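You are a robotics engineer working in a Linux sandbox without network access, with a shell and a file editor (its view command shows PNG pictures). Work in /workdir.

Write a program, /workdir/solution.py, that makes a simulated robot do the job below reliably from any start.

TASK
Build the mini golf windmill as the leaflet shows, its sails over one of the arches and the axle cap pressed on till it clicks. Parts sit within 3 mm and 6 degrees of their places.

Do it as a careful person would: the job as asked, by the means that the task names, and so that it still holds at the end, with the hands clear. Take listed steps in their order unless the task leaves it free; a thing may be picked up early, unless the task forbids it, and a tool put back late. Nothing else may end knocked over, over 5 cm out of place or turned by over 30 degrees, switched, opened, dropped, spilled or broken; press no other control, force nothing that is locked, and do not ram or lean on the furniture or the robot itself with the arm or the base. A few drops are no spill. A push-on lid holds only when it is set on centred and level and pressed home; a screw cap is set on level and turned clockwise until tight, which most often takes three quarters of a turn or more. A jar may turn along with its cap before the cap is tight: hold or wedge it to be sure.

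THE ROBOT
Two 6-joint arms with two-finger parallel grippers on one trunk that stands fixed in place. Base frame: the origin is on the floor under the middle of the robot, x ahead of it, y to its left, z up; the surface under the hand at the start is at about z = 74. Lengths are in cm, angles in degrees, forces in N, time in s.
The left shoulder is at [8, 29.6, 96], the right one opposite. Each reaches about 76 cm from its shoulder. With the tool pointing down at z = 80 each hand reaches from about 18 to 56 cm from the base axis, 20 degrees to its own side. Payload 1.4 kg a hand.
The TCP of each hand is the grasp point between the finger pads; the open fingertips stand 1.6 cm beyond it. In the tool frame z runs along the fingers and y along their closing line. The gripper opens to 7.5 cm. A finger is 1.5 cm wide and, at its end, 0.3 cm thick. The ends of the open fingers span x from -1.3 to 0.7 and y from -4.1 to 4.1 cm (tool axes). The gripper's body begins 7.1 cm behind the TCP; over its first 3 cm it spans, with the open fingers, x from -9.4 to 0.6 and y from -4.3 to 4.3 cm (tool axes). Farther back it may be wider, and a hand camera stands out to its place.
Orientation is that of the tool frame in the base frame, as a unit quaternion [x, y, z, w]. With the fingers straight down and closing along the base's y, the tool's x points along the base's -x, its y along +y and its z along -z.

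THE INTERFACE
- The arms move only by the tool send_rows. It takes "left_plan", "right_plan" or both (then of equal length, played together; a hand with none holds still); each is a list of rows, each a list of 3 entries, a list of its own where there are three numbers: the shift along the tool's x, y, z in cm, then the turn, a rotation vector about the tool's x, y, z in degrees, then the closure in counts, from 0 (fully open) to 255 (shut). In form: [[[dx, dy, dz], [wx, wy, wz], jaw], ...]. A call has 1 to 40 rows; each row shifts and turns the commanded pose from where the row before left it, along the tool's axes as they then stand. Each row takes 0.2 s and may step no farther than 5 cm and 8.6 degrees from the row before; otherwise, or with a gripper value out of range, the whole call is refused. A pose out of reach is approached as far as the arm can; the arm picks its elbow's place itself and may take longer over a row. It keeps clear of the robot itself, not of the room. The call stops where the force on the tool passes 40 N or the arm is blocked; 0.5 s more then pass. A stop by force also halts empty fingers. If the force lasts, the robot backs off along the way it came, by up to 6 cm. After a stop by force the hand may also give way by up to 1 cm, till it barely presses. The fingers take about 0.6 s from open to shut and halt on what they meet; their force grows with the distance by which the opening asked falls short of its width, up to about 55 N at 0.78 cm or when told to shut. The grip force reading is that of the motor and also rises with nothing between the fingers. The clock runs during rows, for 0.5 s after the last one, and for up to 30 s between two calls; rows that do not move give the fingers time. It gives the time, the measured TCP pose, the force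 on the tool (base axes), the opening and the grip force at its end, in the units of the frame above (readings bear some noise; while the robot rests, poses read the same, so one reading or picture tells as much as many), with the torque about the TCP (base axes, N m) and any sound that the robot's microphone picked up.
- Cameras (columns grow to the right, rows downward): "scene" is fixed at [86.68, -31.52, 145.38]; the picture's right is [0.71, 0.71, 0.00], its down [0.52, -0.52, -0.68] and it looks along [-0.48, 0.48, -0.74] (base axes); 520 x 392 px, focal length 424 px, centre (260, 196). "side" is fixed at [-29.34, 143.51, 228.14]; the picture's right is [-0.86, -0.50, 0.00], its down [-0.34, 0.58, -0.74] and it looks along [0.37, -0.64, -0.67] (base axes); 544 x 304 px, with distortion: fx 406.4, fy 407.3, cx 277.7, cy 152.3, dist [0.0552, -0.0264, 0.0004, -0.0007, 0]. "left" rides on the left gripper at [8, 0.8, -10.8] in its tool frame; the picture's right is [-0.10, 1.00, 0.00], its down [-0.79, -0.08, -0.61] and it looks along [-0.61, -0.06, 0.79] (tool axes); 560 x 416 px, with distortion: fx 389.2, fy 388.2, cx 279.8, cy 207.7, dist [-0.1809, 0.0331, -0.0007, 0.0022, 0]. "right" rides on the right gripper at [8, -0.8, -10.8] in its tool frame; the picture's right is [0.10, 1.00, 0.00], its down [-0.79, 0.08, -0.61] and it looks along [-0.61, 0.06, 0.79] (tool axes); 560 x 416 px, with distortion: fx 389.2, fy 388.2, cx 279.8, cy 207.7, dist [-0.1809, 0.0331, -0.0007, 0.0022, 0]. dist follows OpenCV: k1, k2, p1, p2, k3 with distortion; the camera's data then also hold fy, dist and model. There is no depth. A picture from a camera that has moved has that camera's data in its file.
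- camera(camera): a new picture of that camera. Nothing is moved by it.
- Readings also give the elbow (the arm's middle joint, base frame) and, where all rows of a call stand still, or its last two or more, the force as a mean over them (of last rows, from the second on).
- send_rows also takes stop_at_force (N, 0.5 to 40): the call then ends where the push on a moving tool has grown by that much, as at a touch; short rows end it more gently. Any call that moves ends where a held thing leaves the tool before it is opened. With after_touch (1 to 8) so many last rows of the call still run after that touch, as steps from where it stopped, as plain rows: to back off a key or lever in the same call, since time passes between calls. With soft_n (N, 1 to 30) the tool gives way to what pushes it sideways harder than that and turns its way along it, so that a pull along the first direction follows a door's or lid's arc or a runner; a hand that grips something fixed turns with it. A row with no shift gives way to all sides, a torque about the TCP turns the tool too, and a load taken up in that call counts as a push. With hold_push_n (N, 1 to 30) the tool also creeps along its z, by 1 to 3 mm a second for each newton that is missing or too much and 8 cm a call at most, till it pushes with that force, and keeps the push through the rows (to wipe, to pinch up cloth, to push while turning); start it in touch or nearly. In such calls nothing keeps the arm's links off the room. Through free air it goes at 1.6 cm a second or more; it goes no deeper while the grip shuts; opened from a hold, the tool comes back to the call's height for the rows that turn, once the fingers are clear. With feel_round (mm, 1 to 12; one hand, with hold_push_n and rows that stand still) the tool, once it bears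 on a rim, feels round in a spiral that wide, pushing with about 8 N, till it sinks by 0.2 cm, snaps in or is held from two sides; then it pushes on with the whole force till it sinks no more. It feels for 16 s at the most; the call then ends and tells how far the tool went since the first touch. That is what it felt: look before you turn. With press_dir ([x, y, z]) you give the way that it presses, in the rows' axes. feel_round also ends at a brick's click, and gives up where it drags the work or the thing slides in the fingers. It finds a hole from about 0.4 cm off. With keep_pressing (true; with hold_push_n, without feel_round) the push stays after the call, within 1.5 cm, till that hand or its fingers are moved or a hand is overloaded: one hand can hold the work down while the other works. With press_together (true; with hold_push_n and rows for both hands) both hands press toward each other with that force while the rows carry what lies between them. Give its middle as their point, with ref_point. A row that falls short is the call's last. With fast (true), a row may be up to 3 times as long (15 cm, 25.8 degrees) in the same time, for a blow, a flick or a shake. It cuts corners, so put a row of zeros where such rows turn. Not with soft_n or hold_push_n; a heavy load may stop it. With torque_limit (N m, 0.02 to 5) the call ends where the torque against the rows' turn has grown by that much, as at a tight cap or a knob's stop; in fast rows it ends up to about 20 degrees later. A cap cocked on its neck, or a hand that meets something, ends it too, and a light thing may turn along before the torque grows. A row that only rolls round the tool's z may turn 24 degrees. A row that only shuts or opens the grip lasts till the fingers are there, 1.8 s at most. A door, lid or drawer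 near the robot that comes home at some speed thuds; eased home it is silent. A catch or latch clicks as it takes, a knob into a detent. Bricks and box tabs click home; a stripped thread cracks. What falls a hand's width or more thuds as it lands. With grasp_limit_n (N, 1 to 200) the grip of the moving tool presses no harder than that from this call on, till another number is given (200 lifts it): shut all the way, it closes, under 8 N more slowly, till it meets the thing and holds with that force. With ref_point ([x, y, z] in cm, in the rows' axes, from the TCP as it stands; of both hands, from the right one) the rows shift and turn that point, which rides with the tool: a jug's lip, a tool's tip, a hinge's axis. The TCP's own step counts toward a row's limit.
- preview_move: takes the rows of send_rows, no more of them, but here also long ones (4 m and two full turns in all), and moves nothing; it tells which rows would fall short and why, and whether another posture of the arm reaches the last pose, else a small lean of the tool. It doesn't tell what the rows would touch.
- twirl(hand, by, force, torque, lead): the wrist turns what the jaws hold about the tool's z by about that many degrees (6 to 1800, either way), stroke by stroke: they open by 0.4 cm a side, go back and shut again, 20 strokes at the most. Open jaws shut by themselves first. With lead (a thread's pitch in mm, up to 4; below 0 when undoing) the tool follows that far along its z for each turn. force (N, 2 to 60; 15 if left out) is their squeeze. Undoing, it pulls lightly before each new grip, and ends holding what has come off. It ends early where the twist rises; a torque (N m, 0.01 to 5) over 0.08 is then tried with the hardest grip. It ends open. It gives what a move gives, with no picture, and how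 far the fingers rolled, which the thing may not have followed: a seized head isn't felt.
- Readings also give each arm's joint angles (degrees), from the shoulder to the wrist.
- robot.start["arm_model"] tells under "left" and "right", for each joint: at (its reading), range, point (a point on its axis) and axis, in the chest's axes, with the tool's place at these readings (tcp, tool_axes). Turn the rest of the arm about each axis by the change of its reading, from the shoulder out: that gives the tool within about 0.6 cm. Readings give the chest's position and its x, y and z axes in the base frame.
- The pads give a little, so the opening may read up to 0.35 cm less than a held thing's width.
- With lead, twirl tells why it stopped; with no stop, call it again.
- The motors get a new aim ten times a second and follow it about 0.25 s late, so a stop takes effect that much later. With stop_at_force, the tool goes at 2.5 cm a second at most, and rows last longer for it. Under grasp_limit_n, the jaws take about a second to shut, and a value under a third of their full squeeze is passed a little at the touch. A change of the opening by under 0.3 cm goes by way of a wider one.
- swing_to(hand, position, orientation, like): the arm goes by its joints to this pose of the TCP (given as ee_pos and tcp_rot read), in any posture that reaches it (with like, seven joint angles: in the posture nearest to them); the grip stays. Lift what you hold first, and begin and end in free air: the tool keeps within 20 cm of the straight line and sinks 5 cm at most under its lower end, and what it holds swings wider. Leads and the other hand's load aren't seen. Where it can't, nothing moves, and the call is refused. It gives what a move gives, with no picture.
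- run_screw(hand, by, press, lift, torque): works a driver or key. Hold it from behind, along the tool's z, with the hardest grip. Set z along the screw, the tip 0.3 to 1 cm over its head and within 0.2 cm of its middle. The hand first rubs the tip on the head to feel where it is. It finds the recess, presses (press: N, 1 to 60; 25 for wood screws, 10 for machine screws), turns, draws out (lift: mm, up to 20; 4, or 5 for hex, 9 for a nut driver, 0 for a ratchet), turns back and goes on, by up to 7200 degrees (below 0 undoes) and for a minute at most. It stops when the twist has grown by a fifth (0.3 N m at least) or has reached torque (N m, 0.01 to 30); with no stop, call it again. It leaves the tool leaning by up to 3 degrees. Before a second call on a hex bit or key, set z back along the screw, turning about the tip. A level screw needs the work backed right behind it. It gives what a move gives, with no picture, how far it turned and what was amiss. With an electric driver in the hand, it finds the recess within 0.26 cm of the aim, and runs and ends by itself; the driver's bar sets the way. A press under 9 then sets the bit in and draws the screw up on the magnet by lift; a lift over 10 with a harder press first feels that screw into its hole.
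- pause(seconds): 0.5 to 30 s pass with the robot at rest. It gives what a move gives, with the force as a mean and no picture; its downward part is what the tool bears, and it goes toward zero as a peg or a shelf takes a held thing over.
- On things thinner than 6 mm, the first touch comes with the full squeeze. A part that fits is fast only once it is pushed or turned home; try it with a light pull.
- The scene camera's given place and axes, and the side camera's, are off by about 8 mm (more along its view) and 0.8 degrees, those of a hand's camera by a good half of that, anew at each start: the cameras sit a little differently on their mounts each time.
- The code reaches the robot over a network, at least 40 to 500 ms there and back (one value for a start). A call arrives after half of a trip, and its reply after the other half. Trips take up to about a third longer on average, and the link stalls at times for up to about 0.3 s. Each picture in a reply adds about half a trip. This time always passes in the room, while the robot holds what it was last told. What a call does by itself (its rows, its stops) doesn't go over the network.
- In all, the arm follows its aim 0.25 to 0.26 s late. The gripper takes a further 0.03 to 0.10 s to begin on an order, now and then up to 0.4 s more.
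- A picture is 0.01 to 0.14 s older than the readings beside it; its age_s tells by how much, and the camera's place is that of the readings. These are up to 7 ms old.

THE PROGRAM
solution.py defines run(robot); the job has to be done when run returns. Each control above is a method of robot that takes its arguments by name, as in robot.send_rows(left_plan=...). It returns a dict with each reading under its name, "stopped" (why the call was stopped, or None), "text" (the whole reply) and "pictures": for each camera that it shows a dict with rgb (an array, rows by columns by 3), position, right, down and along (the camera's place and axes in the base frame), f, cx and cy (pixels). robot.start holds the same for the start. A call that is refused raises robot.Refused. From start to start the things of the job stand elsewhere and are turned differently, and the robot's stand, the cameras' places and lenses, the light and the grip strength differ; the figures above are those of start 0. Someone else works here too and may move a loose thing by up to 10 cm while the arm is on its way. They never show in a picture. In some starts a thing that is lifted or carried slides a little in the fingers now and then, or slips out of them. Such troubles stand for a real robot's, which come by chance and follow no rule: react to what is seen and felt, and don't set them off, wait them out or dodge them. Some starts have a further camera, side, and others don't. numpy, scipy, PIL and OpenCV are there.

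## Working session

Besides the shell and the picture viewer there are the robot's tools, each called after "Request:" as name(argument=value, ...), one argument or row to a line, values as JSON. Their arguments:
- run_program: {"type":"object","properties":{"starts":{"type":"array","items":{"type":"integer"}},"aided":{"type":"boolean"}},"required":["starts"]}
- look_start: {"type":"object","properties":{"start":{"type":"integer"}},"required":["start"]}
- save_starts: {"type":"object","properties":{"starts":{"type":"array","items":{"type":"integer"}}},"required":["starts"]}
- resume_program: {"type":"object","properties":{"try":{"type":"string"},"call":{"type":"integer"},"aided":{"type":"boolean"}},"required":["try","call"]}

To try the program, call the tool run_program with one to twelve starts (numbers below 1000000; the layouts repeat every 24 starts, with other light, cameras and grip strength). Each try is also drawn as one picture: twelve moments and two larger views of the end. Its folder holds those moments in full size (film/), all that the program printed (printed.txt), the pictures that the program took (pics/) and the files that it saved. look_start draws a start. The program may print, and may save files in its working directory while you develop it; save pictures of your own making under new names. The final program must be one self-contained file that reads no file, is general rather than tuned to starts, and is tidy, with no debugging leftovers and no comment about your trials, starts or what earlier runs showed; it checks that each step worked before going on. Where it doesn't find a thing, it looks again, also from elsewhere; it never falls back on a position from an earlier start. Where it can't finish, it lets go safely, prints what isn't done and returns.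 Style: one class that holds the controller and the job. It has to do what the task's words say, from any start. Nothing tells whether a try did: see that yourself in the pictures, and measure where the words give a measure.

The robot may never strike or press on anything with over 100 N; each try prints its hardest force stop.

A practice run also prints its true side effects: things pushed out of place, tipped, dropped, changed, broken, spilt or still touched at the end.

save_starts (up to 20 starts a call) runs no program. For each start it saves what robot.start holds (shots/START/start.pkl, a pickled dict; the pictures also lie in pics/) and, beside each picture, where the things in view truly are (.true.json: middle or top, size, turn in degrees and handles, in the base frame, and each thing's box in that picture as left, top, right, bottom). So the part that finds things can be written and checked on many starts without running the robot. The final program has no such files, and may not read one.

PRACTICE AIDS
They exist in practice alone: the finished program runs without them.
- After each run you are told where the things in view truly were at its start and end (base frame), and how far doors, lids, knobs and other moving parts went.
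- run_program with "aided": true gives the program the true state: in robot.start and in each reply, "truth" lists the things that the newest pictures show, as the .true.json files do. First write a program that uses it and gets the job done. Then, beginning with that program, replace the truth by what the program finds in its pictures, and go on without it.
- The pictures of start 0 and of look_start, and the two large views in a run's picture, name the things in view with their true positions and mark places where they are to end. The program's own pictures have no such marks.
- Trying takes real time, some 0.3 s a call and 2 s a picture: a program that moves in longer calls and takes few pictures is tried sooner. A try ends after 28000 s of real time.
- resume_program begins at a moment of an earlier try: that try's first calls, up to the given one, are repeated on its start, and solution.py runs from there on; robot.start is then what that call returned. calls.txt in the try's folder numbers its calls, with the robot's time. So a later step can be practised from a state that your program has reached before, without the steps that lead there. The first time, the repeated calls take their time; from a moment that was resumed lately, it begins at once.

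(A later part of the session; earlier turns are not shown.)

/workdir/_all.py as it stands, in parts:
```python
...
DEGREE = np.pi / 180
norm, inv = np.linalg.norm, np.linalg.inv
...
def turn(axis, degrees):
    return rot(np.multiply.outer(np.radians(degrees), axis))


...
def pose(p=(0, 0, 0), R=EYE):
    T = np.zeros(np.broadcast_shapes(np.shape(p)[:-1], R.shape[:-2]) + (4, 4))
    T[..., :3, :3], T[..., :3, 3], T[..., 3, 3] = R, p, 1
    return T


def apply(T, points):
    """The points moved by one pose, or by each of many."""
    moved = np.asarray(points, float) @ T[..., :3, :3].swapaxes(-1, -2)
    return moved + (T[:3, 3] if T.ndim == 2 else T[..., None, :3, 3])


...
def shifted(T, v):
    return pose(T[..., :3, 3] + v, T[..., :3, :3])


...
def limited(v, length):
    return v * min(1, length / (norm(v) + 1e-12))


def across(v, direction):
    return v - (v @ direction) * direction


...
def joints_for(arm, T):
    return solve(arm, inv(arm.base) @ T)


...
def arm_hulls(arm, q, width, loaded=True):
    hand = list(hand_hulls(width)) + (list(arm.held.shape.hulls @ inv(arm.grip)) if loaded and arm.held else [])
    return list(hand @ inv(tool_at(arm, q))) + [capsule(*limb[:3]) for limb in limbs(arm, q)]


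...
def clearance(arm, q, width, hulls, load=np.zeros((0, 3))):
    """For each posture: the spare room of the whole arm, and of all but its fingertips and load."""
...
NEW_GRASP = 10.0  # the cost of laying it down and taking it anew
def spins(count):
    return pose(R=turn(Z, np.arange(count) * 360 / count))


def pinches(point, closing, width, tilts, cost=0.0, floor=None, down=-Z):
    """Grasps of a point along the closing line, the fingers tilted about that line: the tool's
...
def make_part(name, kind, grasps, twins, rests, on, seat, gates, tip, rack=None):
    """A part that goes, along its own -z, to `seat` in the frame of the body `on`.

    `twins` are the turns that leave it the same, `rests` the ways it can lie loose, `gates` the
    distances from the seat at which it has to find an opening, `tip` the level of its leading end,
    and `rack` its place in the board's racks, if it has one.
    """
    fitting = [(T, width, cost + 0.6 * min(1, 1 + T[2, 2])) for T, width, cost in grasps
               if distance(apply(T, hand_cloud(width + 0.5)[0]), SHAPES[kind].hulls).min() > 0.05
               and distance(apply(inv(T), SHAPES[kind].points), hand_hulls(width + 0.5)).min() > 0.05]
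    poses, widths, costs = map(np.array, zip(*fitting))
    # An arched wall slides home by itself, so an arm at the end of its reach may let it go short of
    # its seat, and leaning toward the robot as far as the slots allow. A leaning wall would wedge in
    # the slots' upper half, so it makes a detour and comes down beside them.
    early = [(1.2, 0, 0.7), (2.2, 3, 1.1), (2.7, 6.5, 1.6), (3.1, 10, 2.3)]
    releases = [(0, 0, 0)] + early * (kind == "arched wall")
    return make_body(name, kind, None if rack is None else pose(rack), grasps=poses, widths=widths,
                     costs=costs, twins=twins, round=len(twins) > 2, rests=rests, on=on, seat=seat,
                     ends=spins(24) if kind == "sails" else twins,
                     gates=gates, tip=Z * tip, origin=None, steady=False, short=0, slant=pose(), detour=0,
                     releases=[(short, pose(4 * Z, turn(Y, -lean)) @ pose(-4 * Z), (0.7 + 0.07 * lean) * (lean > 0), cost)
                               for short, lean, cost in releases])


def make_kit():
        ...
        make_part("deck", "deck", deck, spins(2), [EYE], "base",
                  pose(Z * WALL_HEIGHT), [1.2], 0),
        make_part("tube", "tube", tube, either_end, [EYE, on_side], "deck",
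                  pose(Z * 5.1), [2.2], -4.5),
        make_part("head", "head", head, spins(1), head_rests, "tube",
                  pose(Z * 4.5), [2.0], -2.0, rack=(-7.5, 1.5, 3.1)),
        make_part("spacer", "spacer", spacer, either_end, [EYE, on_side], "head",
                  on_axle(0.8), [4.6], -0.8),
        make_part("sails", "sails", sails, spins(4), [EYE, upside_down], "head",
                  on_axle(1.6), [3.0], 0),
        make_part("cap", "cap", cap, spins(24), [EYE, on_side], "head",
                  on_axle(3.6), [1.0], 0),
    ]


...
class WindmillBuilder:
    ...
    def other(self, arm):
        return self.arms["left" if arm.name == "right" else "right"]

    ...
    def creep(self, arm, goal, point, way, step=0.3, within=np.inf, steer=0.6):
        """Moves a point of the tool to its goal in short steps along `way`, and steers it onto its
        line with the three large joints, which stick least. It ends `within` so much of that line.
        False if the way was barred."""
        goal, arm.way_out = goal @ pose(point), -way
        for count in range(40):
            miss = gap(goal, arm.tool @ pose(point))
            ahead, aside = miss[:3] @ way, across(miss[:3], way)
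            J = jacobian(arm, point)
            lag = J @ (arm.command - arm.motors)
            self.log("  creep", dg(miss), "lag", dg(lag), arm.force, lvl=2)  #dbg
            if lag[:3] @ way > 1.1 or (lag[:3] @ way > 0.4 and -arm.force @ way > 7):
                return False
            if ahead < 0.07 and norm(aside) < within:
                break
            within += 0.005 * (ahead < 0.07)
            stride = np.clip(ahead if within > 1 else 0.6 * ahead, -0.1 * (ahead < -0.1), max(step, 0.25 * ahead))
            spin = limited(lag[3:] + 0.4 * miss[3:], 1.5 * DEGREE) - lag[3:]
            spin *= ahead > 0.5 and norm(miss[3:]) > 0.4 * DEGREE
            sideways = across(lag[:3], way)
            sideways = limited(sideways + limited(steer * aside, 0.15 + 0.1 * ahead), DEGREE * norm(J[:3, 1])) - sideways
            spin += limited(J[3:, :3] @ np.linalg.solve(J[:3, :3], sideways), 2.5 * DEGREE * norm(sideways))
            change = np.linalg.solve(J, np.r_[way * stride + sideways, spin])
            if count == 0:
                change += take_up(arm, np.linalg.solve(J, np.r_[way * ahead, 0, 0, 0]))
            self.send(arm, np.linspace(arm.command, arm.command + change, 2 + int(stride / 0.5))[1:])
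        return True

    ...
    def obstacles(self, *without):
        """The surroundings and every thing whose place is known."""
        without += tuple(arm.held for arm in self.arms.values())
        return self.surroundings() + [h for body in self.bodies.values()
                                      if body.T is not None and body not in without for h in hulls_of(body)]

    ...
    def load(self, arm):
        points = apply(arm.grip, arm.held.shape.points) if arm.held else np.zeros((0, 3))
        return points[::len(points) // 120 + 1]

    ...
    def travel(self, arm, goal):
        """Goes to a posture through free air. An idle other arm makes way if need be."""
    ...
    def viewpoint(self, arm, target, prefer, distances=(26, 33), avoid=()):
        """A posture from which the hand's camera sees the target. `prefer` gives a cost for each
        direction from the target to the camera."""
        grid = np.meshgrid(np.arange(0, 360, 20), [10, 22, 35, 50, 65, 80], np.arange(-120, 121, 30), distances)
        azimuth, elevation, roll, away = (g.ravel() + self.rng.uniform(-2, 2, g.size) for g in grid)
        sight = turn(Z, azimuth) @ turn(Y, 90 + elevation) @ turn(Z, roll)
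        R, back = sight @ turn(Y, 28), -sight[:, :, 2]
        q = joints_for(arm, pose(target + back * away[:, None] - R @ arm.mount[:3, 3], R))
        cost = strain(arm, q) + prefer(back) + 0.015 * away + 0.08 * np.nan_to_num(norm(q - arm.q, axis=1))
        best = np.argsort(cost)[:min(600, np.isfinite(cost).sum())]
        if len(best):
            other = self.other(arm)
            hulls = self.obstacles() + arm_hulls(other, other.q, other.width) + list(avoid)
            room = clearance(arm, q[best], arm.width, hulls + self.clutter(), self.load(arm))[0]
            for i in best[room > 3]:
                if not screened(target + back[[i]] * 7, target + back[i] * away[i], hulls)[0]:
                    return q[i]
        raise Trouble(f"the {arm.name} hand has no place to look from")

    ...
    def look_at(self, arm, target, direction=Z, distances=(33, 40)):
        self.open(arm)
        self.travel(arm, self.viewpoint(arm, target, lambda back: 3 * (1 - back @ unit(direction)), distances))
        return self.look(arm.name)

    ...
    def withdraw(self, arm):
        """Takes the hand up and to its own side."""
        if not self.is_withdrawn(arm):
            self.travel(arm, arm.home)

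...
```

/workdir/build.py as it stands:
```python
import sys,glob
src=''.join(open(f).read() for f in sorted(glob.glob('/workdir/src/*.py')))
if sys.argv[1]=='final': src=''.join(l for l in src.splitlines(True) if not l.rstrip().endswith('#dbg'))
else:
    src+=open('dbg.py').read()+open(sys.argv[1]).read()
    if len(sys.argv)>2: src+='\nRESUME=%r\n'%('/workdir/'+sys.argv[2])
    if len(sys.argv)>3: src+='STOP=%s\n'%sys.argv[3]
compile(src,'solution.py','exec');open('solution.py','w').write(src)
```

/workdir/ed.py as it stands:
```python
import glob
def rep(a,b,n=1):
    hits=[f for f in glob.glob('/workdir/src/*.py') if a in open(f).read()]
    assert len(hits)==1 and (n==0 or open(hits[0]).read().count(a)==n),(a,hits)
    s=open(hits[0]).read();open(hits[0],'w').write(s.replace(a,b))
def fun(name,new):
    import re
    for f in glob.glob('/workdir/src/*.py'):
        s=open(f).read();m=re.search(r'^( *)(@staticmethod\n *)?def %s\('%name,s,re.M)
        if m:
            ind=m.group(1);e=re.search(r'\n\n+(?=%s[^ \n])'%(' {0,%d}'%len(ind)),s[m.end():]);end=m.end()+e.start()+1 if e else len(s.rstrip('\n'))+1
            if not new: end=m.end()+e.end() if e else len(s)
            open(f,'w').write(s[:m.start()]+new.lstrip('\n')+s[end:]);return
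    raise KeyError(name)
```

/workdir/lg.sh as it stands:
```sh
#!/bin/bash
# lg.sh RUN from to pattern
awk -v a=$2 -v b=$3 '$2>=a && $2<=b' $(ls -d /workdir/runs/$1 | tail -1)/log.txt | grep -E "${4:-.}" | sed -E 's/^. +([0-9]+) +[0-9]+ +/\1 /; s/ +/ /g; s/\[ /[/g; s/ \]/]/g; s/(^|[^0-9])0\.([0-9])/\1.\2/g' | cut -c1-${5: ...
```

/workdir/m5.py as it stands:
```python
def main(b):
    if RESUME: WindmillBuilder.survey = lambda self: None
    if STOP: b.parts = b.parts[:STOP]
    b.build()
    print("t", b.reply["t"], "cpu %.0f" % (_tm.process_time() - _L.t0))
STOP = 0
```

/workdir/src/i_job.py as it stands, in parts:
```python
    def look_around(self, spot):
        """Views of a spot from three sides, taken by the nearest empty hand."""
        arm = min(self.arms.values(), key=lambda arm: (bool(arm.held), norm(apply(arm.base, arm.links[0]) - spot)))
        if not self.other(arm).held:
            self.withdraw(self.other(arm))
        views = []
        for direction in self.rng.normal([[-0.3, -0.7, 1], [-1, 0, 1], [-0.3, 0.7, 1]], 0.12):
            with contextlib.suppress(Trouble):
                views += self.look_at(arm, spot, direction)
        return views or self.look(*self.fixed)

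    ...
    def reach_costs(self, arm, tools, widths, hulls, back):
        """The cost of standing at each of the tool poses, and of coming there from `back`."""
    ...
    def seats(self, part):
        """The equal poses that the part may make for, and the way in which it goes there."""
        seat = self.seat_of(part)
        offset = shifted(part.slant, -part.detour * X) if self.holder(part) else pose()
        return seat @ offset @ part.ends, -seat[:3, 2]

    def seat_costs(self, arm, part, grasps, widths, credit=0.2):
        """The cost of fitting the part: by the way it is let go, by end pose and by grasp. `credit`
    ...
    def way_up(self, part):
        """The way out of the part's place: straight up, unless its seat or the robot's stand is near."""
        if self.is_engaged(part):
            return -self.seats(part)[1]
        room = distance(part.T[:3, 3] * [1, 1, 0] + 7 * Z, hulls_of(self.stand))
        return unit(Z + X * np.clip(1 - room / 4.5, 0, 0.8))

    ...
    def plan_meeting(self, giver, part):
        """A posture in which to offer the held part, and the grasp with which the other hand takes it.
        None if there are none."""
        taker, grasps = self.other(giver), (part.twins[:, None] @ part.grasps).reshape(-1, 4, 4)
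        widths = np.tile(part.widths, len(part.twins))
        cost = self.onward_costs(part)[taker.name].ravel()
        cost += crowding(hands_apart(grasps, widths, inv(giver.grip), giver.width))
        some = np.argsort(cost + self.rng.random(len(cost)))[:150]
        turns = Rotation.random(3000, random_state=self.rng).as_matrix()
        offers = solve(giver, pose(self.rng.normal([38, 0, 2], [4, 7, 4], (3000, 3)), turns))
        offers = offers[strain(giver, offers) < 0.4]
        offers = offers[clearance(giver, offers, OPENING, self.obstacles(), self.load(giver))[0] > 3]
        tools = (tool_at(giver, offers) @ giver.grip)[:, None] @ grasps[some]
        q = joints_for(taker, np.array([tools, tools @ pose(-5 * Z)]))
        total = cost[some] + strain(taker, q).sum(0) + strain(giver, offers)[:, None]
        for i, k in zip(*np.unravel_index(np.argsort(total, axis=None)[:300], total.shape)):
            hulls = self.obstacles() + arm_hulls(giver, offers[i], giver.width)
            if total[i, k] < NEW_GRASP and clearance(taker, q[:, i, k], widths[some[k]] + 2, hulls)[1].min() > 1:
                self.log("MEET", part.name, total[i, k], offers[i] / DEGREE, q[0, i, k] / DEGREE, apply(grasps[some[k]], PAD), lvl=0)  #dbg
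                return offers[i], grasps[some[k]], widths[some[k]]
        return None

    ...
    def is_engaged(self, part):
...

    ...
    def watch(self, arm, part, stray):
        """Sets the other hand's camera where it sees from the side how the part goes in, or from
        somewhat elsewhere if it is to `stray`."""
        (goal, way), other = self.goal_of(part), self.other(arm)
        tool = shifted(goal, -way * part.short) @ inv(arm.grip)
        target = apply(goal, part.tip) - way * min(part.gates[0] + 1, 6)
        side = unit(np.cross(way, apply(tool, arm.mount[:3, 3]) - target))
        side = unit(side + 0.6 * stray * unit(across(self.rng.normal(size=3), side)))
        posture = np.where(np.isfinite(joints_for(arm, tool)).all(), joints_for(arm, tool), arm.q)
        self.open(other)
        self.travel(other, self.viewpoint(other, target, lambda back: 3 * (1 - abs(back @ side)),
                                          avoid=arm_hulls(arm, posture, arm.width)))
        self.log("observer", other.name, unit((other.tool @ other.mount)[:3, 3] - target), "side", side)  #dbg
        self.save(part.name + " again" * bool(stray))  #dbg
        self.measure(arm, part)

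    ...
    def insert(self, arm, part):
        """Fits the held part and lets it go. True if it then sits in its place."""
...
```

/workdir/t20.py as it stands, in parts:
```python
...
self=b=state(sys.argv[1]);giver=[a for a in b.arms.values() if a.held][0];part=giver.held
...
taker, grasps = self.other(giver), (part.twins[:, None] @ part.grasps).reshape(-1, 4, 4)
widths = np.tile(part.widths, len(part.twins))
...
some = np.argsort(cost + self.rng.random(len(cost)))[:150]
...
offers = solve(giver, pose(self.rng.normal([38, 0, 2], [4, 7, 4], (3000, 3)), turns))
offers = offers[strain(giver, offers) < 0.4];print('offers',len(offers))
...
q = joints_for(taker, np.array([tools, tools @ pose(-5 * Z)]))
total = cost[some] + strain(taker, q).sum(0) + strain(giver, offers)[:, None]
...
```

```bash
cd /workdir; ./lg.sh 048_start168 50 999 'measure|squeeze 0|centre|sits|STRAI|observer' 220
```

```text
52 measure cap .98/58 .96/93 [-.46 .02 .01 0. -.25 -.11] slid [0. 0. 0. .39 -.09 -0.] on [6.83 -.05 19.56] est-true [.03 -0. 0.] true [-.4 -.1 21.6] tilt 91 yaw 91.0
75 squeeze 0 [-1.7 1.5 .9] [-1.2 1. -.3] [-.68 -.29 21.61] [10.03 2.6 21.58]
76 squeeze 0 [-.9 -1.5 -.3] [-1. -.4 -1.] [-.7 -.23 21.62] [10.08 2.61 21.56]
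82 observer left [-.2 .9 .39] side [-.01 .85 .53]
85 measure cap .97/60 .96/92 [.07 -.01 -.04 -.01 .78 .36] slid [-.02 -.01 -.04 -.13 -.79 -.01] on [6.88 -.06 19.63] est-true [-.03 -.03 -0.] true [.2 -.1 21.5] tilt 91 yaw 91.0
88 centre cap [-.33 .03 0.] [-.02 .04]
91 measure cap .91/61 .96/93 [.05 -0. -.03 0. .37 -.06] slid [0. .04 .14 -.08 -.21 -.01] on [6.82 -.12 19.62] est-true [-.02 .13 -.02] true [.1 -.3 21.5] tilt 91 yaw 91.0
94 centre cap [-.24 .11 0.] [-.05 .03]
97 measure cap .96/59 .98/92 [.03 -.01 -.01 -0. .5 -0.] slid [-.01 -.02 -.01 -.04 -.02 -.01] on [6.71 -.14 19.61] est-true [.06 .11 .08] true [-.1 -.3 21.4] tilt 91 yaw 91.0
102 sits cap .98/74 [.01 .01 .79] skew .3 est-true [.01 -.02 .02] true [0. -.1 21.5] tilt 90 yaw 90.0
```

```bash
cd /workdir; grep -n "def click_on" -A20 src/i_job.py; grep -n "#tmp" src/*.py; ls runs | tail -5; awk 'length>112 && !/#dbg$/ {print FILENAME": "FNR": "$0}' src/*.py; grep -n '"sails"' src/h_class.py src/i_job.py
```

```text
453:    def click_on(self, arm, cap):
454-        """Presses the cap home while the other hand's shut fingers back the head. Then it draws the
455-        mill, which the pushes have left leaning, upright again and lets go."""
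456-        head, helper = self.bodies[cap.on], self.other(arm)
457-        self.straighten(arm, cap)
458-        if not self.clicked:
459-            way = self.seats(cap)[1]
460-            self.touch([helper], backstops(helper.side), 0, -way, head)
461-            self.creep(arm, shifted(self.goal_of(cap)[0], -0.2 * way) @ inv(arm.grip), PAD, way, steer=0.3)
462-            self.squeeze(arm, helper, way)
463-            self.back_off(helper)
464-            if not self.clicked:
465-                raise Trouble("the cap didn't click")
466-            self.watch(arm, cap, stray=False)
467-        for _ in range(2):
468-            self.centre(arm, cap)
469-            self.measure(arm, cap)
470-        self.let_go(arm)
471-
472-    def let_go(self, arm):
473-        arm.held = None
044_start191
045_start169
046_start168
047_start168
048_start168
src/f_see.py: 179:     J = np.hstack([np.c_[sides, np.cross(points - thing.T[:3, 3], sides)] * ((thing is part) - (thing is support))
src/g_parts.py: 68:                      releases=[(short, pose(4 * Z, turn(Y, -lean)) @ pose(-4 * Z), (0.7 + 0.07 * lean) * (lean > 0), cost)
src/g_parts.py: 96:     arched += [grasp for y in (-3.95, 3.95) for grasp in pinches([0, y, 2.2], Y, 2.9, steep, 2, floor=-0.2, down=X)]
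src/g_parts.py: 97:     head += [grasp for y, z in ((0, 3.5), (-1.5, 2), (1.5, 2)) for grasp in pinches([0, y, z], X, 5, all_round, 2)]
src/g_parts.py: 100:     cap += pinches([0, 0, 1.05], Y, 2.8, [50, 60, 70, 80, 90], 1.5) + pinches([0, 0, 0], Y, 2.8, [0, 15, 30], 2, floor=-0.9, down=Z)
src/h_class.py: 49:                 chunk = np.clip(commands[start:start + 40], np.maximum(low, [-9, -9, 18 * DEGREE, -9, -9, -9]), high)
src/h_class.py: 105:             stride = np.clip(ahead if within > 1 else 0.6 * ahead, -0.1 * (ahead < -0.1), max(step, 0.25 * ahead))
src/h_class.py: 109:             sideways = limited(sideways + limited(steer * aside, 0.15 + 0.1 * ahead), DEGREE * norm(J[:3, 1])) - sideways
src/h_class.py: 157:         return clearance(arm, q, width, self.obstacles() + arm_hulls(other, other.q, other.width), self.load(arm))[0]
src/h_class.py: 488:                     seen = self.look_at(arm, target * mirror, direction * mirror + self.rng.normal(0, [lean, lean, 0]))
src/i_job.py: 3:         arm = min(self.arms.values(), key=lambda arm: (bool(arm.held), norm(apply(arm.base, arm.links[0]) - spot)))
src/i_job.py: 137:             pick = self.reach_costs(arm, shifted(part.T, 0.15 * Z) @ grasps, part.widths + 2, self.obstacles(part),
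src/i_job.py: 209:             if total[i, k] < NEW_GRASP and clearance(taker, q[:, i, k], widths[some[k]] + 2, hulls)[1].min() > 1:
src/i_job.py: 274:             cost, engaged = self.seat_costs(arm, part, inv(arm.grip)[None], arm.width, 0.7), self.is_engaged(part)
src/i_job.py: 284:                 self.travel(arm, joints_for(arm, shifted(seats[end] @ inv(arm.grip), -way * (part.gates[0] + 2))))
src/h_class.py:27:            self.clicked = sound != "pop" and self.bodies["sails"].done
src/h_class.py:342:        sails = self.bodies["sails"]
src/h_class.py:500:        for name in ("sails", "deck", "tube", "cap", "spacer"):
```

```bash
cd /workdir; sed -n 168,186p src/f_see.py; cat > /tmp/e.py <<'EOF'
import sys; sys.path.insert(0,'/workdir')
from ed import *
rep('''    releases = [(0, 0, 0)] + early * (kind == "arched wall")
''','''    releases = [(short, pose(4 * Z, turn(Y, -lean)) @ pose(-4 * Z), (0.7 + 0.07 * lean) * (lean > 0), cost)
                for short, lean, cost in [(0, 0, 0)] + early * (kind == "arched wall")]
''')
rep('''                     ends=spins(24) if kind == "sails" else twins,
                     gates=gates, tip=Z * tip, origin=None, steady=False, short=0, slant=pose(), detour=0,
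                     releases=[(short, pose(4 * Z, turn(Y, -lean)) @ pose(-4 * Z), (0.7 + 0.07 * lean) * (lean > 0), cost)
                               for short, lean, cost in releases])
''','''                     ends=spins(24) if kind == "sails" else twins, gates=gates, tip=Z * tip,
                     releases=releases, origin=None, steady=False, short=0, slant=pose(), detour=0)
''')
rep('''    arched += [grasp for y in (-3.95, 3.95) for grasp in pinches([0, y, 2.2], Y, 2.9, steep, 2, floor=-0.2, down=X)]
    head += [grasp for y, z in ((0, 3.5), (-1.5, 2), (1.5, 2)) for grasp in pinches([0, y, z], X, 5, all_round, 2)]
''','''    arched += [grasp for y in (-3.95, 3.95)
               for grasp in pinches([0, y, 2.2], Y, 2.9, steep, 2, floor=-0.2, down=X)]
    head += [grasp for y, z in ((0, 3.5), (-1.5, 2), (1.5, 2))
             for grasp in pinches([0, y, z], X, 5, all_round, 2)]
''')
rep('''[50, 60, 70, 80, 90], 1.5) + pinches([0, 0, 0], Y, 2.8''','''[50, 60, 70, 80, 90], 1.5)
    cap += pinches([0, 0, 0], Y, 2.8''')
rep('''                chunk = np.clip(commands[start:start + 40], np.maximum(low, [-9, -9, 18 * DEGREE, -9, -9, -9]), high)
''','''                low[2] = max(low[2], 18 * DEGREE)  # the elbow stays bent
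                chunk = np.clip(commands[start:start + 40], low, high)
''')
rep('''            stride = np.clip(ahead if within > 1 else 0.6 * ahead, -0.1 * (ahead < -0.1), max(step, 0.25 * ahead))
''','''            stride = ahead if within > 1 else 0.6 * ahead
            stride = np.clip(stride, -0.1 * (ahead < -0.1), max(step, 0.25 * ahead))
''')
rep('''            sideways = across(lag[:3], way)
            sideways = limited(sideways + limited(steer * aside, 0.15 + 0.1 * ahead), DEGREE * norm(J[:3, 1])) - sideways
''','''            pull, more = across(lag[:3], way), limited(steer * aside, 0.15 + 0.1 * ahead)
            sideways = limited(pull + more, DEGREE * norm(J[:3, 1])) - pull
''')
rep('''        return clearance(arm, q, width, self.obstacles() + arm_hulls(other, other.q, other.width), self.load(arm))[0]
''','''        hulls = self.obstacles() + arm_hulls(other, other.q, other.width)
        return clearance(arm, q, width, hulls, self.load(arm))[0]
''')
rep('''                with contextlib.suppress(Trouble):
                    seen = self.look_at(arm, target * mirror, direction * mirror + self.rng.normal(0, [lean, lean, 0]))
''','''                direction = direction * mirror + self.rng.normal(0, [lean, lean, 0])
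                with contextlib.suppress(Trouble):
                    seen = self.look_at(arm, target * mirror, direction)
''')
rep('''        arm = min(self.arms.values(), key=lambda arm: (bool(arm.held), norm(apply(arm.base, arm.links[0]) - spot)))
''','''        arm = min(self.arms.values(),
                  key=lambda arm: (bool(arm.held), norm(apply(arm.base, arm.links[0]) - spot)))
''')
rep('''            pick = self.reach_costs(arm, shifted(part.T, 0.15 * Z) @ grasps, part.widths + 2, self.obstacles(part),
                                    4.5 * self.way_up(part))
''','''            pick = self.reach_costs(arm, shifted(part.T, 0.15 * Z) @ grasps, part.widths + 2,
                                    self.obstacles(part), 4.5 * self.way_up(part))
''')
rep('''            if total[i, k] < NEW_GRASP and clearance(taker, q[:, i, k], widths[some[k]] + 2, hulls)[1].min() > 1:
''','''            grasp, width = grasps[some[k]], widths[some[k]]
            if total[i, k] < NEW_GRASP and clearance(taker, q[:, i, k], width + 2, hulls)[1].min() > 1:
''')
rep('''return offers[i], grasps[some[k]], widths[some[k]]''','''return offers[i], grasp, width''')
rep('''            cost, engaged = self.seat_costs(arm, part, inv(arm.grip)[None], arm.width, 0.7), self.is_engaged(part)
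''','''            engaged = self.is_engaged(part)
            cost = self.seat_costs(arm, part, inv(arm.grip)[None], arm.width, 0.7)
''')
rep('''                self.withdraw(self.other(arm))
                self.travel(arm, joints_for(arm, shifted(seats[end] @ inv(arm.grip), -way * (part.gates[0] + 2))))
''','''                tool = shifted(seats[end] @ inv(arm.grip), -way * (part.gates[0] + 2))
                self.withdraw(self.other(arm))
                self.travel(arm, joints_for(arm, tool))
''')
rep('self.bodies["sails"]','self.bodies["sail cross"]',2)
rep('for name in ("sails", "deck"','for name in ("sail cross", "deck"')
rep('make_part("sails", "sails"','make_part("sail cross", "sails"')
EOF
python3 /tmp/e.py
```

```text
                move = nudge(thing.T, best_nudge(J, edges, gap(prior, thing.T), thing.cov)) @ inv(thing.T)
                for moved in bodies if sign > 0 else views:
                    moved.T = move @ moved.T


def tie_terms(things, part, support):
    """How a fitted part's distance from the axis of its seat follows the things' nudges, and that
    distance, both in units of its play. A part that is far off is hardly drawn back."""
    seat, points = support.T @ part.seat, apply(part.T, np.outer([0, 0, 1, 1], part.tip))
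    sides = seat[:3, [0, 1, 0, 1]].T
    miss = np.sum(sides * (seat[:3, 3] - points), 1)
    J = np.hstack([np.c_[sides, np.cross(points - thing.T[:3, 3], sides)] * ((thing is part) - (thing is support))
                   for thing in things])
    play = np.hypot(0.05, norm(miss))
    return J / play, miss / play


def fit(views, bodies, others=(), seek=(), ties=()):
    """Moves the views and the bodies within their covariances until the bodies' edges lie on those
```

```bash
cd /workdir; cat > /tmp/e.py <<'EOF'
import sys; sys.path.insert(0,'/workdir')
from ed import *
rep('''    J = np.hstack([np.c_[sides, np.cross(points - thing.T[:3, 3], sides)] * ((thing is part) - (thing is support))
                   for thing in things])
''','''    J = np.hstack([np.c_[sides, np.cross(points - thing.T[:3, 3], sides)]
                   * ((thing is part) - (thing is support)) for thing in things])
''')
rep('''        self.save(part.name + " again" * bool(stray))  #dbg''','''        self.save(part.name + " again" * bool(stray) + " clicked" * self.clicked)  #dbg''')
EOF
python3 /tmp/e.py; awk 'length>112 && !/#dbg$/ {print FILENAME": "FNR": "$0}' src/*.py; python3 build.py m5.py; python3 t3.py 0 12
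```

```text
Traceback (most recent call last):
  File "/workdir/t3.py", line 15, in <module>
    b=ideal(n);t=time.time();row=[]
  File "/workdir/t3.py", line 10, in ideal
    if t['name']==nm: b.bodies[k].T=pose(t['centre']-O-Z*dz,turn(Z,t['yaw']+dy)@turn(Y,90*(t['tilt']>80)))
                      ~~~~~~~~^^^
KeyError: 'sails'
```

Request:
run_program(
  starts=[192,193,194,196,201,203,204,205,207,208,210,213],
)

```text
start 192: the program ran to its end; ended at 1243 s after 981 calls; force stops 0; side effects: mill cap is still touched; picture: runs/049_start192/film.png
truly, at the start (base frame, cm): plain mill wall middle [57.0, 32.0, 80.0], turned 0.0 degrees; arched mill wall middle [38.5, 29.0, 78.7], turned -90.0 degrees; plain mill wall middle [57.0, 26.0, 80.0], turned 0.0 degrees; arched mill wall middle [44.5, 29.0, 78.7], turned -90.0 degrees; mill deck middle [58.0, -10.5, 76.0], turned -90.0 degrees; tower tube middle [32.1, 30.2, 78.8], turned -145.0 degrees; mill head middle [39.2, 10.5, 78.9], turned -90.0 degrees; cork spacer middle [29.3, 22.8, 74.8], turned 83.0 degrees; sail cross middle [41.7, -12.0, 75.5], turned -84.0 degrees; yellow axle cap middle [36.2, 0.1, 75.2], turned -117.0 degrees; red t-shirt middle [45.2, -33.0, 76.2], its own corners (two of the hem, then the upper outer ends) [[40.1, -35.3, 74.3], [45.6, -32.4, 74.2], [48.4, -39.2, 74.1], [40.8, -21.5, 74.1]], the middle of its top edge [49.7, -29.5, 74.2], 22% lying open; green long-sleeved shirt middle [48.1, 50.1, 76.6], its own corners (two of the hem, then the upper outer ends) [[43.5, 49.5, 74.3], [43.0, 53.9, 74.1], [50.6, 56.2, 75.6], [56.0, 46.5, 74.4]], the middle of its top edge [51.4, 59.9, 74.2], 17% lying open
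truly, at the end (base frame, cm): plain mill wall middle [55.5, 12.9, 80.2], turned 0.0 degrees; arched mill wall middle [52.3, 9.1, 80.1], turned -90.0 degrees; plain mill wall middle [55.5, 5.3, 80.2], turned 0.0 degrees; arched mill wall middle [58.7, 9.1, 80.1], turned -90.0 degrees; mill deck middle [55.5, 9.3, 85.3], turned -90.0 degrees; tower tube middle [55.4, 9.4, 89.1], turned -175.0 degrees; mill head middle [53.0, 9.4, 95.3], turned -87.0 degrees; cork spacer middle [52.0, 9.3, 95.4], turned 86.0 degrees; sail cross middle [50.3, 9.3, 95.4], turned 93.0 degrees; yellow axle cap middle [48.6, 9.2, 95.5], turned 130.0 degrees; windmill base middle [55.5, 9.0, 75.5], turned -90.0 degrees; windmill work board middle [49.0, 9.0, 75.5], turned -90.0 degrees; windmill leaflet middle [75.4, 8.2, 87.3], turned -89.0 degrees; red t-shirt middle [45.2, -33.0, 76.2], its own corners (two of the hem, then the upper outer ends) [[40.1, -35.3, 74.3], [45.6, -32.4, 74.2], [48.4, -39.2, 74.1], [40.8, -21.5, 74.1]], the middle of its top edge [49.7, -29.5, 74.2], 22% lying open; folded t-shirt middle [71.1, -30.0, 77.1], turned -89.0 degrees; folded t-shirt middle [71.0, -30.8, 75.0], turned -91.0 degrees
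FOUND first arched wall [9.68 0.06 2.42] [0.01 0.   1.  ] False 
Setback: the cap or its seat isn't seen where it should be
Setback: the cap or its seat isn't seen where it should be
SKEW -0.6
SOUND heard: snap
):
  File "solution.py", line 2254, in run
    main(b)
    ~~~~^^^
  File "solution.py", line 2263, in main
    b.build()
    ~~~~~~~^^
  File "solution.py", line 2177, in build
    if not (self.next_part() and self.persist(8, self.proceed)):
                                 ~~~~~~~~~~~~^^^^^^^^^^^^^^^^^
  File "solution.py", line 2165, in persist
    step(*arguments)
    ~~~~^^^^^^^^^^^^
  File "solution.py", line 2109, in proceed
    self.install(self.next_part())
    ~~~~~~~~~~~~^^^^^^^^^^^^^^^^^^
  File "solution.py", line 2081, in install
    if not self.insert(self.holder(part) or self.pick_up(part), part) and part.kind == "arched wall":
           ~~~~~~~~~~~^^^^^^^^^^^^^^^^^^^^^^^^^^^^^^^^^^^^^^^^^^^^^^^
  File "solution.py", line 2063, in insert
    finish(arm, part)
    ~~~~~~^^^^^^^^^^^
  File "solution.py", line 1981, in click_on
    self.watch(arm, cap, stray=False)
    ~~~~~~~~~~^^^^^^^^^^^^^^^^^^^^^^^
  File "solution.py", line 1820, in watch
    self.save(part.name + " again" * bool(stray) + " clicked" * self.clicked)  #dbg
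                                                   ~~~~~~~~~~~^~~~~~~~~~~~~~
TypeError: can't multiply sequence by non-int of type 'numpy.bool'

start 193: the program ran to its end; ended at 966 s after 887 calls; force stops 0; side effects: none; picture: runs/049_start193/film.png
truly, at the start (base frame, cm): plain mill wall middle [47.0, 12.0, 80.0], turned 0.0 degrees; arched mill wall middle [28.5, 9.0, 78.7], turned -90.0 degrees; plain mill wall middle [47.0, 6.0, 80.0], turned 0.0 degrees; arched mill wall middle [34.5, 9.0, 78.7], turned -90.0 degrees; mill deck middle [48.0, -30.5, 76.0], turned -90.0 degrees; tower tube middle [31.4, -2.3, 79.1], turned 89.0 degrees; mill head middle [29.2, -9.5, 78.9], turned -90.0 degrees; cork spacer middle [32.1, -17.8, 75.4], turned 10.0 degrees; sail cross middle [32.5, -30.0, 75.5], turned -90.0 degrees; yellow axle cap middle [24.2, -4.1, 75.2], turned 98.0 degrees; windmill work board middle [39.0, -11.0, 75.5], turned -90.0 degrees; windmill base middle [45.5, -11.0, 75.5], turned -90.0 degrees; green long-sleeved shirt middle [38.1, 30.1, 76.6], its own corners (two of the hem, then the upper outer ends) [[33.5, 29.5, 74.3], [33.0, 33.9, 74.1], [40.6, 36.2, 75.6], [46.0, 26.5, 74.4]], the middle of its top edge [41.4, 39.9, 74.2], 17% lying open; red t-shirt middle [35.2, -53.0, 76.2], its own corners (two of the hem, then the upper outer ends) [[30.1, -55.4, 74.3], [35.6, -52.4, 74.2], [38.4, -59.2, 74.1], [30.8, -41.5, 74.1]], the middle of its top edge [39.7, -49.5, 74.2], 22% lying open; windmill leaflet middle [68.6, -15.5, 87.3], turned -99.0 degrees; folded t-shirt middle [61.1, -50.0, 77.1], turned -89.0 degrees
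truly, at the end (base frame, cm): plain mill wall middle [45.6, -7.2, 80.2], turned 0.0 degrees; arched mill wall middle [42.3, -11.0, 80.1], turned -90.0 degrees; plain mill wall middle [45.6, -14.8, 80.2], turned 0.0 degrees; arched mill wall middle [48.7, -11.0, 80.1], turned -90.0 degrees; mill deck middle [45.6, -11.0, 85.3], turned -90.0 degrees; tower tube middle [45.6, -11.0, 89.0], turned 24.0 degrees; mill head middle [43.3, -11.0, 95.3], turned -91.0 degrees; cork spacer middle [42.3, -11.0, 95.4], turned -91.0 degrees; sail cross middle [40.5, -11.0, 95.4], turned 89.0 degrees; yellow axle cap middle [38.8, -10.9, 95.5], turned 89.0 degrees; green long-sleeved shirt middle [38.1, 30.1, 76.6], its own corners (two of the hem, then the upper outer ends) [[33.5, 29.5, 74.3], [33.0, 33.9, 74.1], [40.6, 36.2, 75.6], [46.0, 26.5, 74.4]], the middle of its top edge [41.4, 39.9, 74.2], 17% lying open; red t-shirt middle [35.2, -53.0, 76.2], its own corners (two of the hem, then the upper outer ends) [[30.1, -55.4, 74.3], [35.6, -52.4, 74.2], [38.4, -59.2, 74.1], [30.8, -41.5, 74.1]], the middle of its top edge [39.7, -49.5, 74.2], 22% lying open; windmill base middle [45.5, -11.0, 75.5], turned -90.0 degrees; folded t-shirt middle [61.1, -50.0, 77.1], turned -89.0 degrees; folded t-shirt middle [61.0, -50.9, 75.0], turned -91.0 degrees; windmill work board middle [39.0, -11.0, 75.5], turned -90.0 degrees
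SOUND heard: snap
SKEW 0.6
The windmill is built.
t 965.9 cpu 66

start 194: the program ran to its end; ended at 1108 s after 921 calls; force stops 0; side effects: mill cap is still touched; picture: runs/049_start194/film.png
truly, at the start (base frame, cm): plain mill wall middle [47.0, 12.0, 80.0], turned 0.0 degrees; arched mill wall middle [28.5, 9.0, 78.7], turned -90.0 degrees; plain mill wall middle [47.0, 6.0, 80.0], turned 0.0 degrees; arched mill wall middle [34.5, 9.0, 78.7], turned -90.0 degrees; mill deck middle [48.0, -30.5, 76.0], turned -90.0 degrees; tower tube middle [21.2, 9.6, 78.8], turned -126.0 degrees; mill head middle [29.2, -9.5, 78.9], turned -90.0 degrees; cork spacer middle [20.6, -2.8, 74.8], turned -177.0 degrees; sail cross middle [32.5, -30.0, 75.5], turned -90.0 degrees; yellow axle cap middle [20.8, -7.2, 74.6], turned -171.0 degrees; green long-sleeved shirt middle [38.1, 30.1, 76.6], its own corners (two of the hem, then the upper outer ends) [[33.5, 29.5, 74.3], [33.0, 33.9, 74.1], [40.6, 36.2, 75.6], [46.0, 26.5, 74.4]], the middle of its top edge [41.4, 39.9, 74.2], 17% lying open; windmill base middle [45.5, -11.0, 75.5], turned -90.0 degrees; windmill work board middle [39.0, -11.0, 75.5], turned -90.0 degrees; red t-shirt middle [35.2, -53.0, 76.2], its own corners (two of the hem, then the upper outer ends) [[30.1, -55.4, 74.3], [35.6, -52.4, 74.2], [38.4, -59.2, 74.1], [30.8, -41.5, 74.1]], the middle of its top edge [39.7, -49.5, 74.2], 22% lying open; windmill leaflet middle [65.6, -6.8, 87.3], turned -89.0 degrees; folded t-shirt middle [61.1, -50.0, 77.1], turned -89.0 degrees
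truly, at the end (base frame, cm): plain mill wall middle [45.6, -7.2, 80.2], turned 0.0 degrees; arched mill wall middle [42.4, -11.0, 80.1], turned -90.0 degrees; plain mill wall middle [45.6, -14.8, 80.2], turned 0.0 degrees; arched mill wall middle [48.8, -11.0, 80.1], turned -90.0 degrees; mill deck middle [45.7, -11.1, 85.3], turned -90.0 degrees; tower tube middle [45.8, -11.1, 89.0], turned 169.0 degrees; mill head middle [43.5, -11.1, 95.3], turned -90.0 degrees; cork spacer middle [42.5, -11.1, 95.5], turned -89.0 degrees; sail cross middle [40.7, -11.1, 95.4], turned -87.0 degrees; yellow axle cap middle [39.0, -11.1, 95.5], turned -84.0 degrees; windmill base middle [45.5, -11.0, 75.5], turned -90.0 degrees; windmill work board middle [39.0, -11.0, 75.5], turned -90.0 degrees; windmill leaflet middle [65.6, -6.8, 87.3], turned -89.0 degrees; red t-shirt middle [35.2, -53.0, 76.2], its own corners (two of the hem, then the upper outer ends) [[30.1, -55.4, 74.3], [35.6, -52.4, 74.2], [38.4, -59.2, 74.1], [30.8, -41.5, 74.1]], the middle of its top edge [39.7, -49.5, 74.2], 22% lying open
FOUND sail cross [ 2.51  0.09 21.44] [0.93 0.37 0.  ] False 
SKEW 1.4
RETRY cap 1.0 [1.01 0.36 2.99]
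SOUND heard: snap
):
  File "solution.py", line 2254, in run
    main(b)
    ~~~~^^^
  File "solution.py", line 2263, in main
    b.build()
    ~~~~~~~^^
  File "solution.py", line 2177, in build
    if not (self.next_part() and self.persist(8, self.proceed)):
                                 ~~~~~~~~~~~~^^^^^^^^^^^^^^^^^
  File "solution.py", line 2165, in persist
    step(*arguments)
    ~~~~^^^^^^^^^^^^
  File "solution.py", line 2109, in proceed
    self.install(self.next_part())
    ~~~~~~~~~~~~^^^^^^^^^^^^^^^^^^
  File "solution.py", line 2081, in install
    if not self.insert(self.holder(part) or self.pick_up(part), part) and part.kind == "arched wall":
           ~~~~~~~~~~~^^^^^^^^^^^^^^^^^^^^^^^^^^^^^^^^^^^^^^^^^^^^^^^
  File "solution.py", line 2063, in insert
    finish(arm, part)
    ~~~~~~^^^^^^^^^^^
  File "solution.py", line 1981, in click_on
    self.watch(arm, cap, stray=False)
    ~~~~~~~~~~^^^^^^^^^^^^^^^^^^^^^^^
  File "solution.py", line 1820, in watch
    self.save(part.name + " again" * bool(stray) + " clicked" * self.clicked)  #dbg
                                                   ~~~~~~~~~~~^~~~~~~~~~~~~~
TypeError: can't multiply sequence by non-int of type 'numpy.bool'

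start 196: the program ran to its end; ended at 1101 s after 1021 calls; force stops 0; side effects: none; picture: runs/049_start196/film.png
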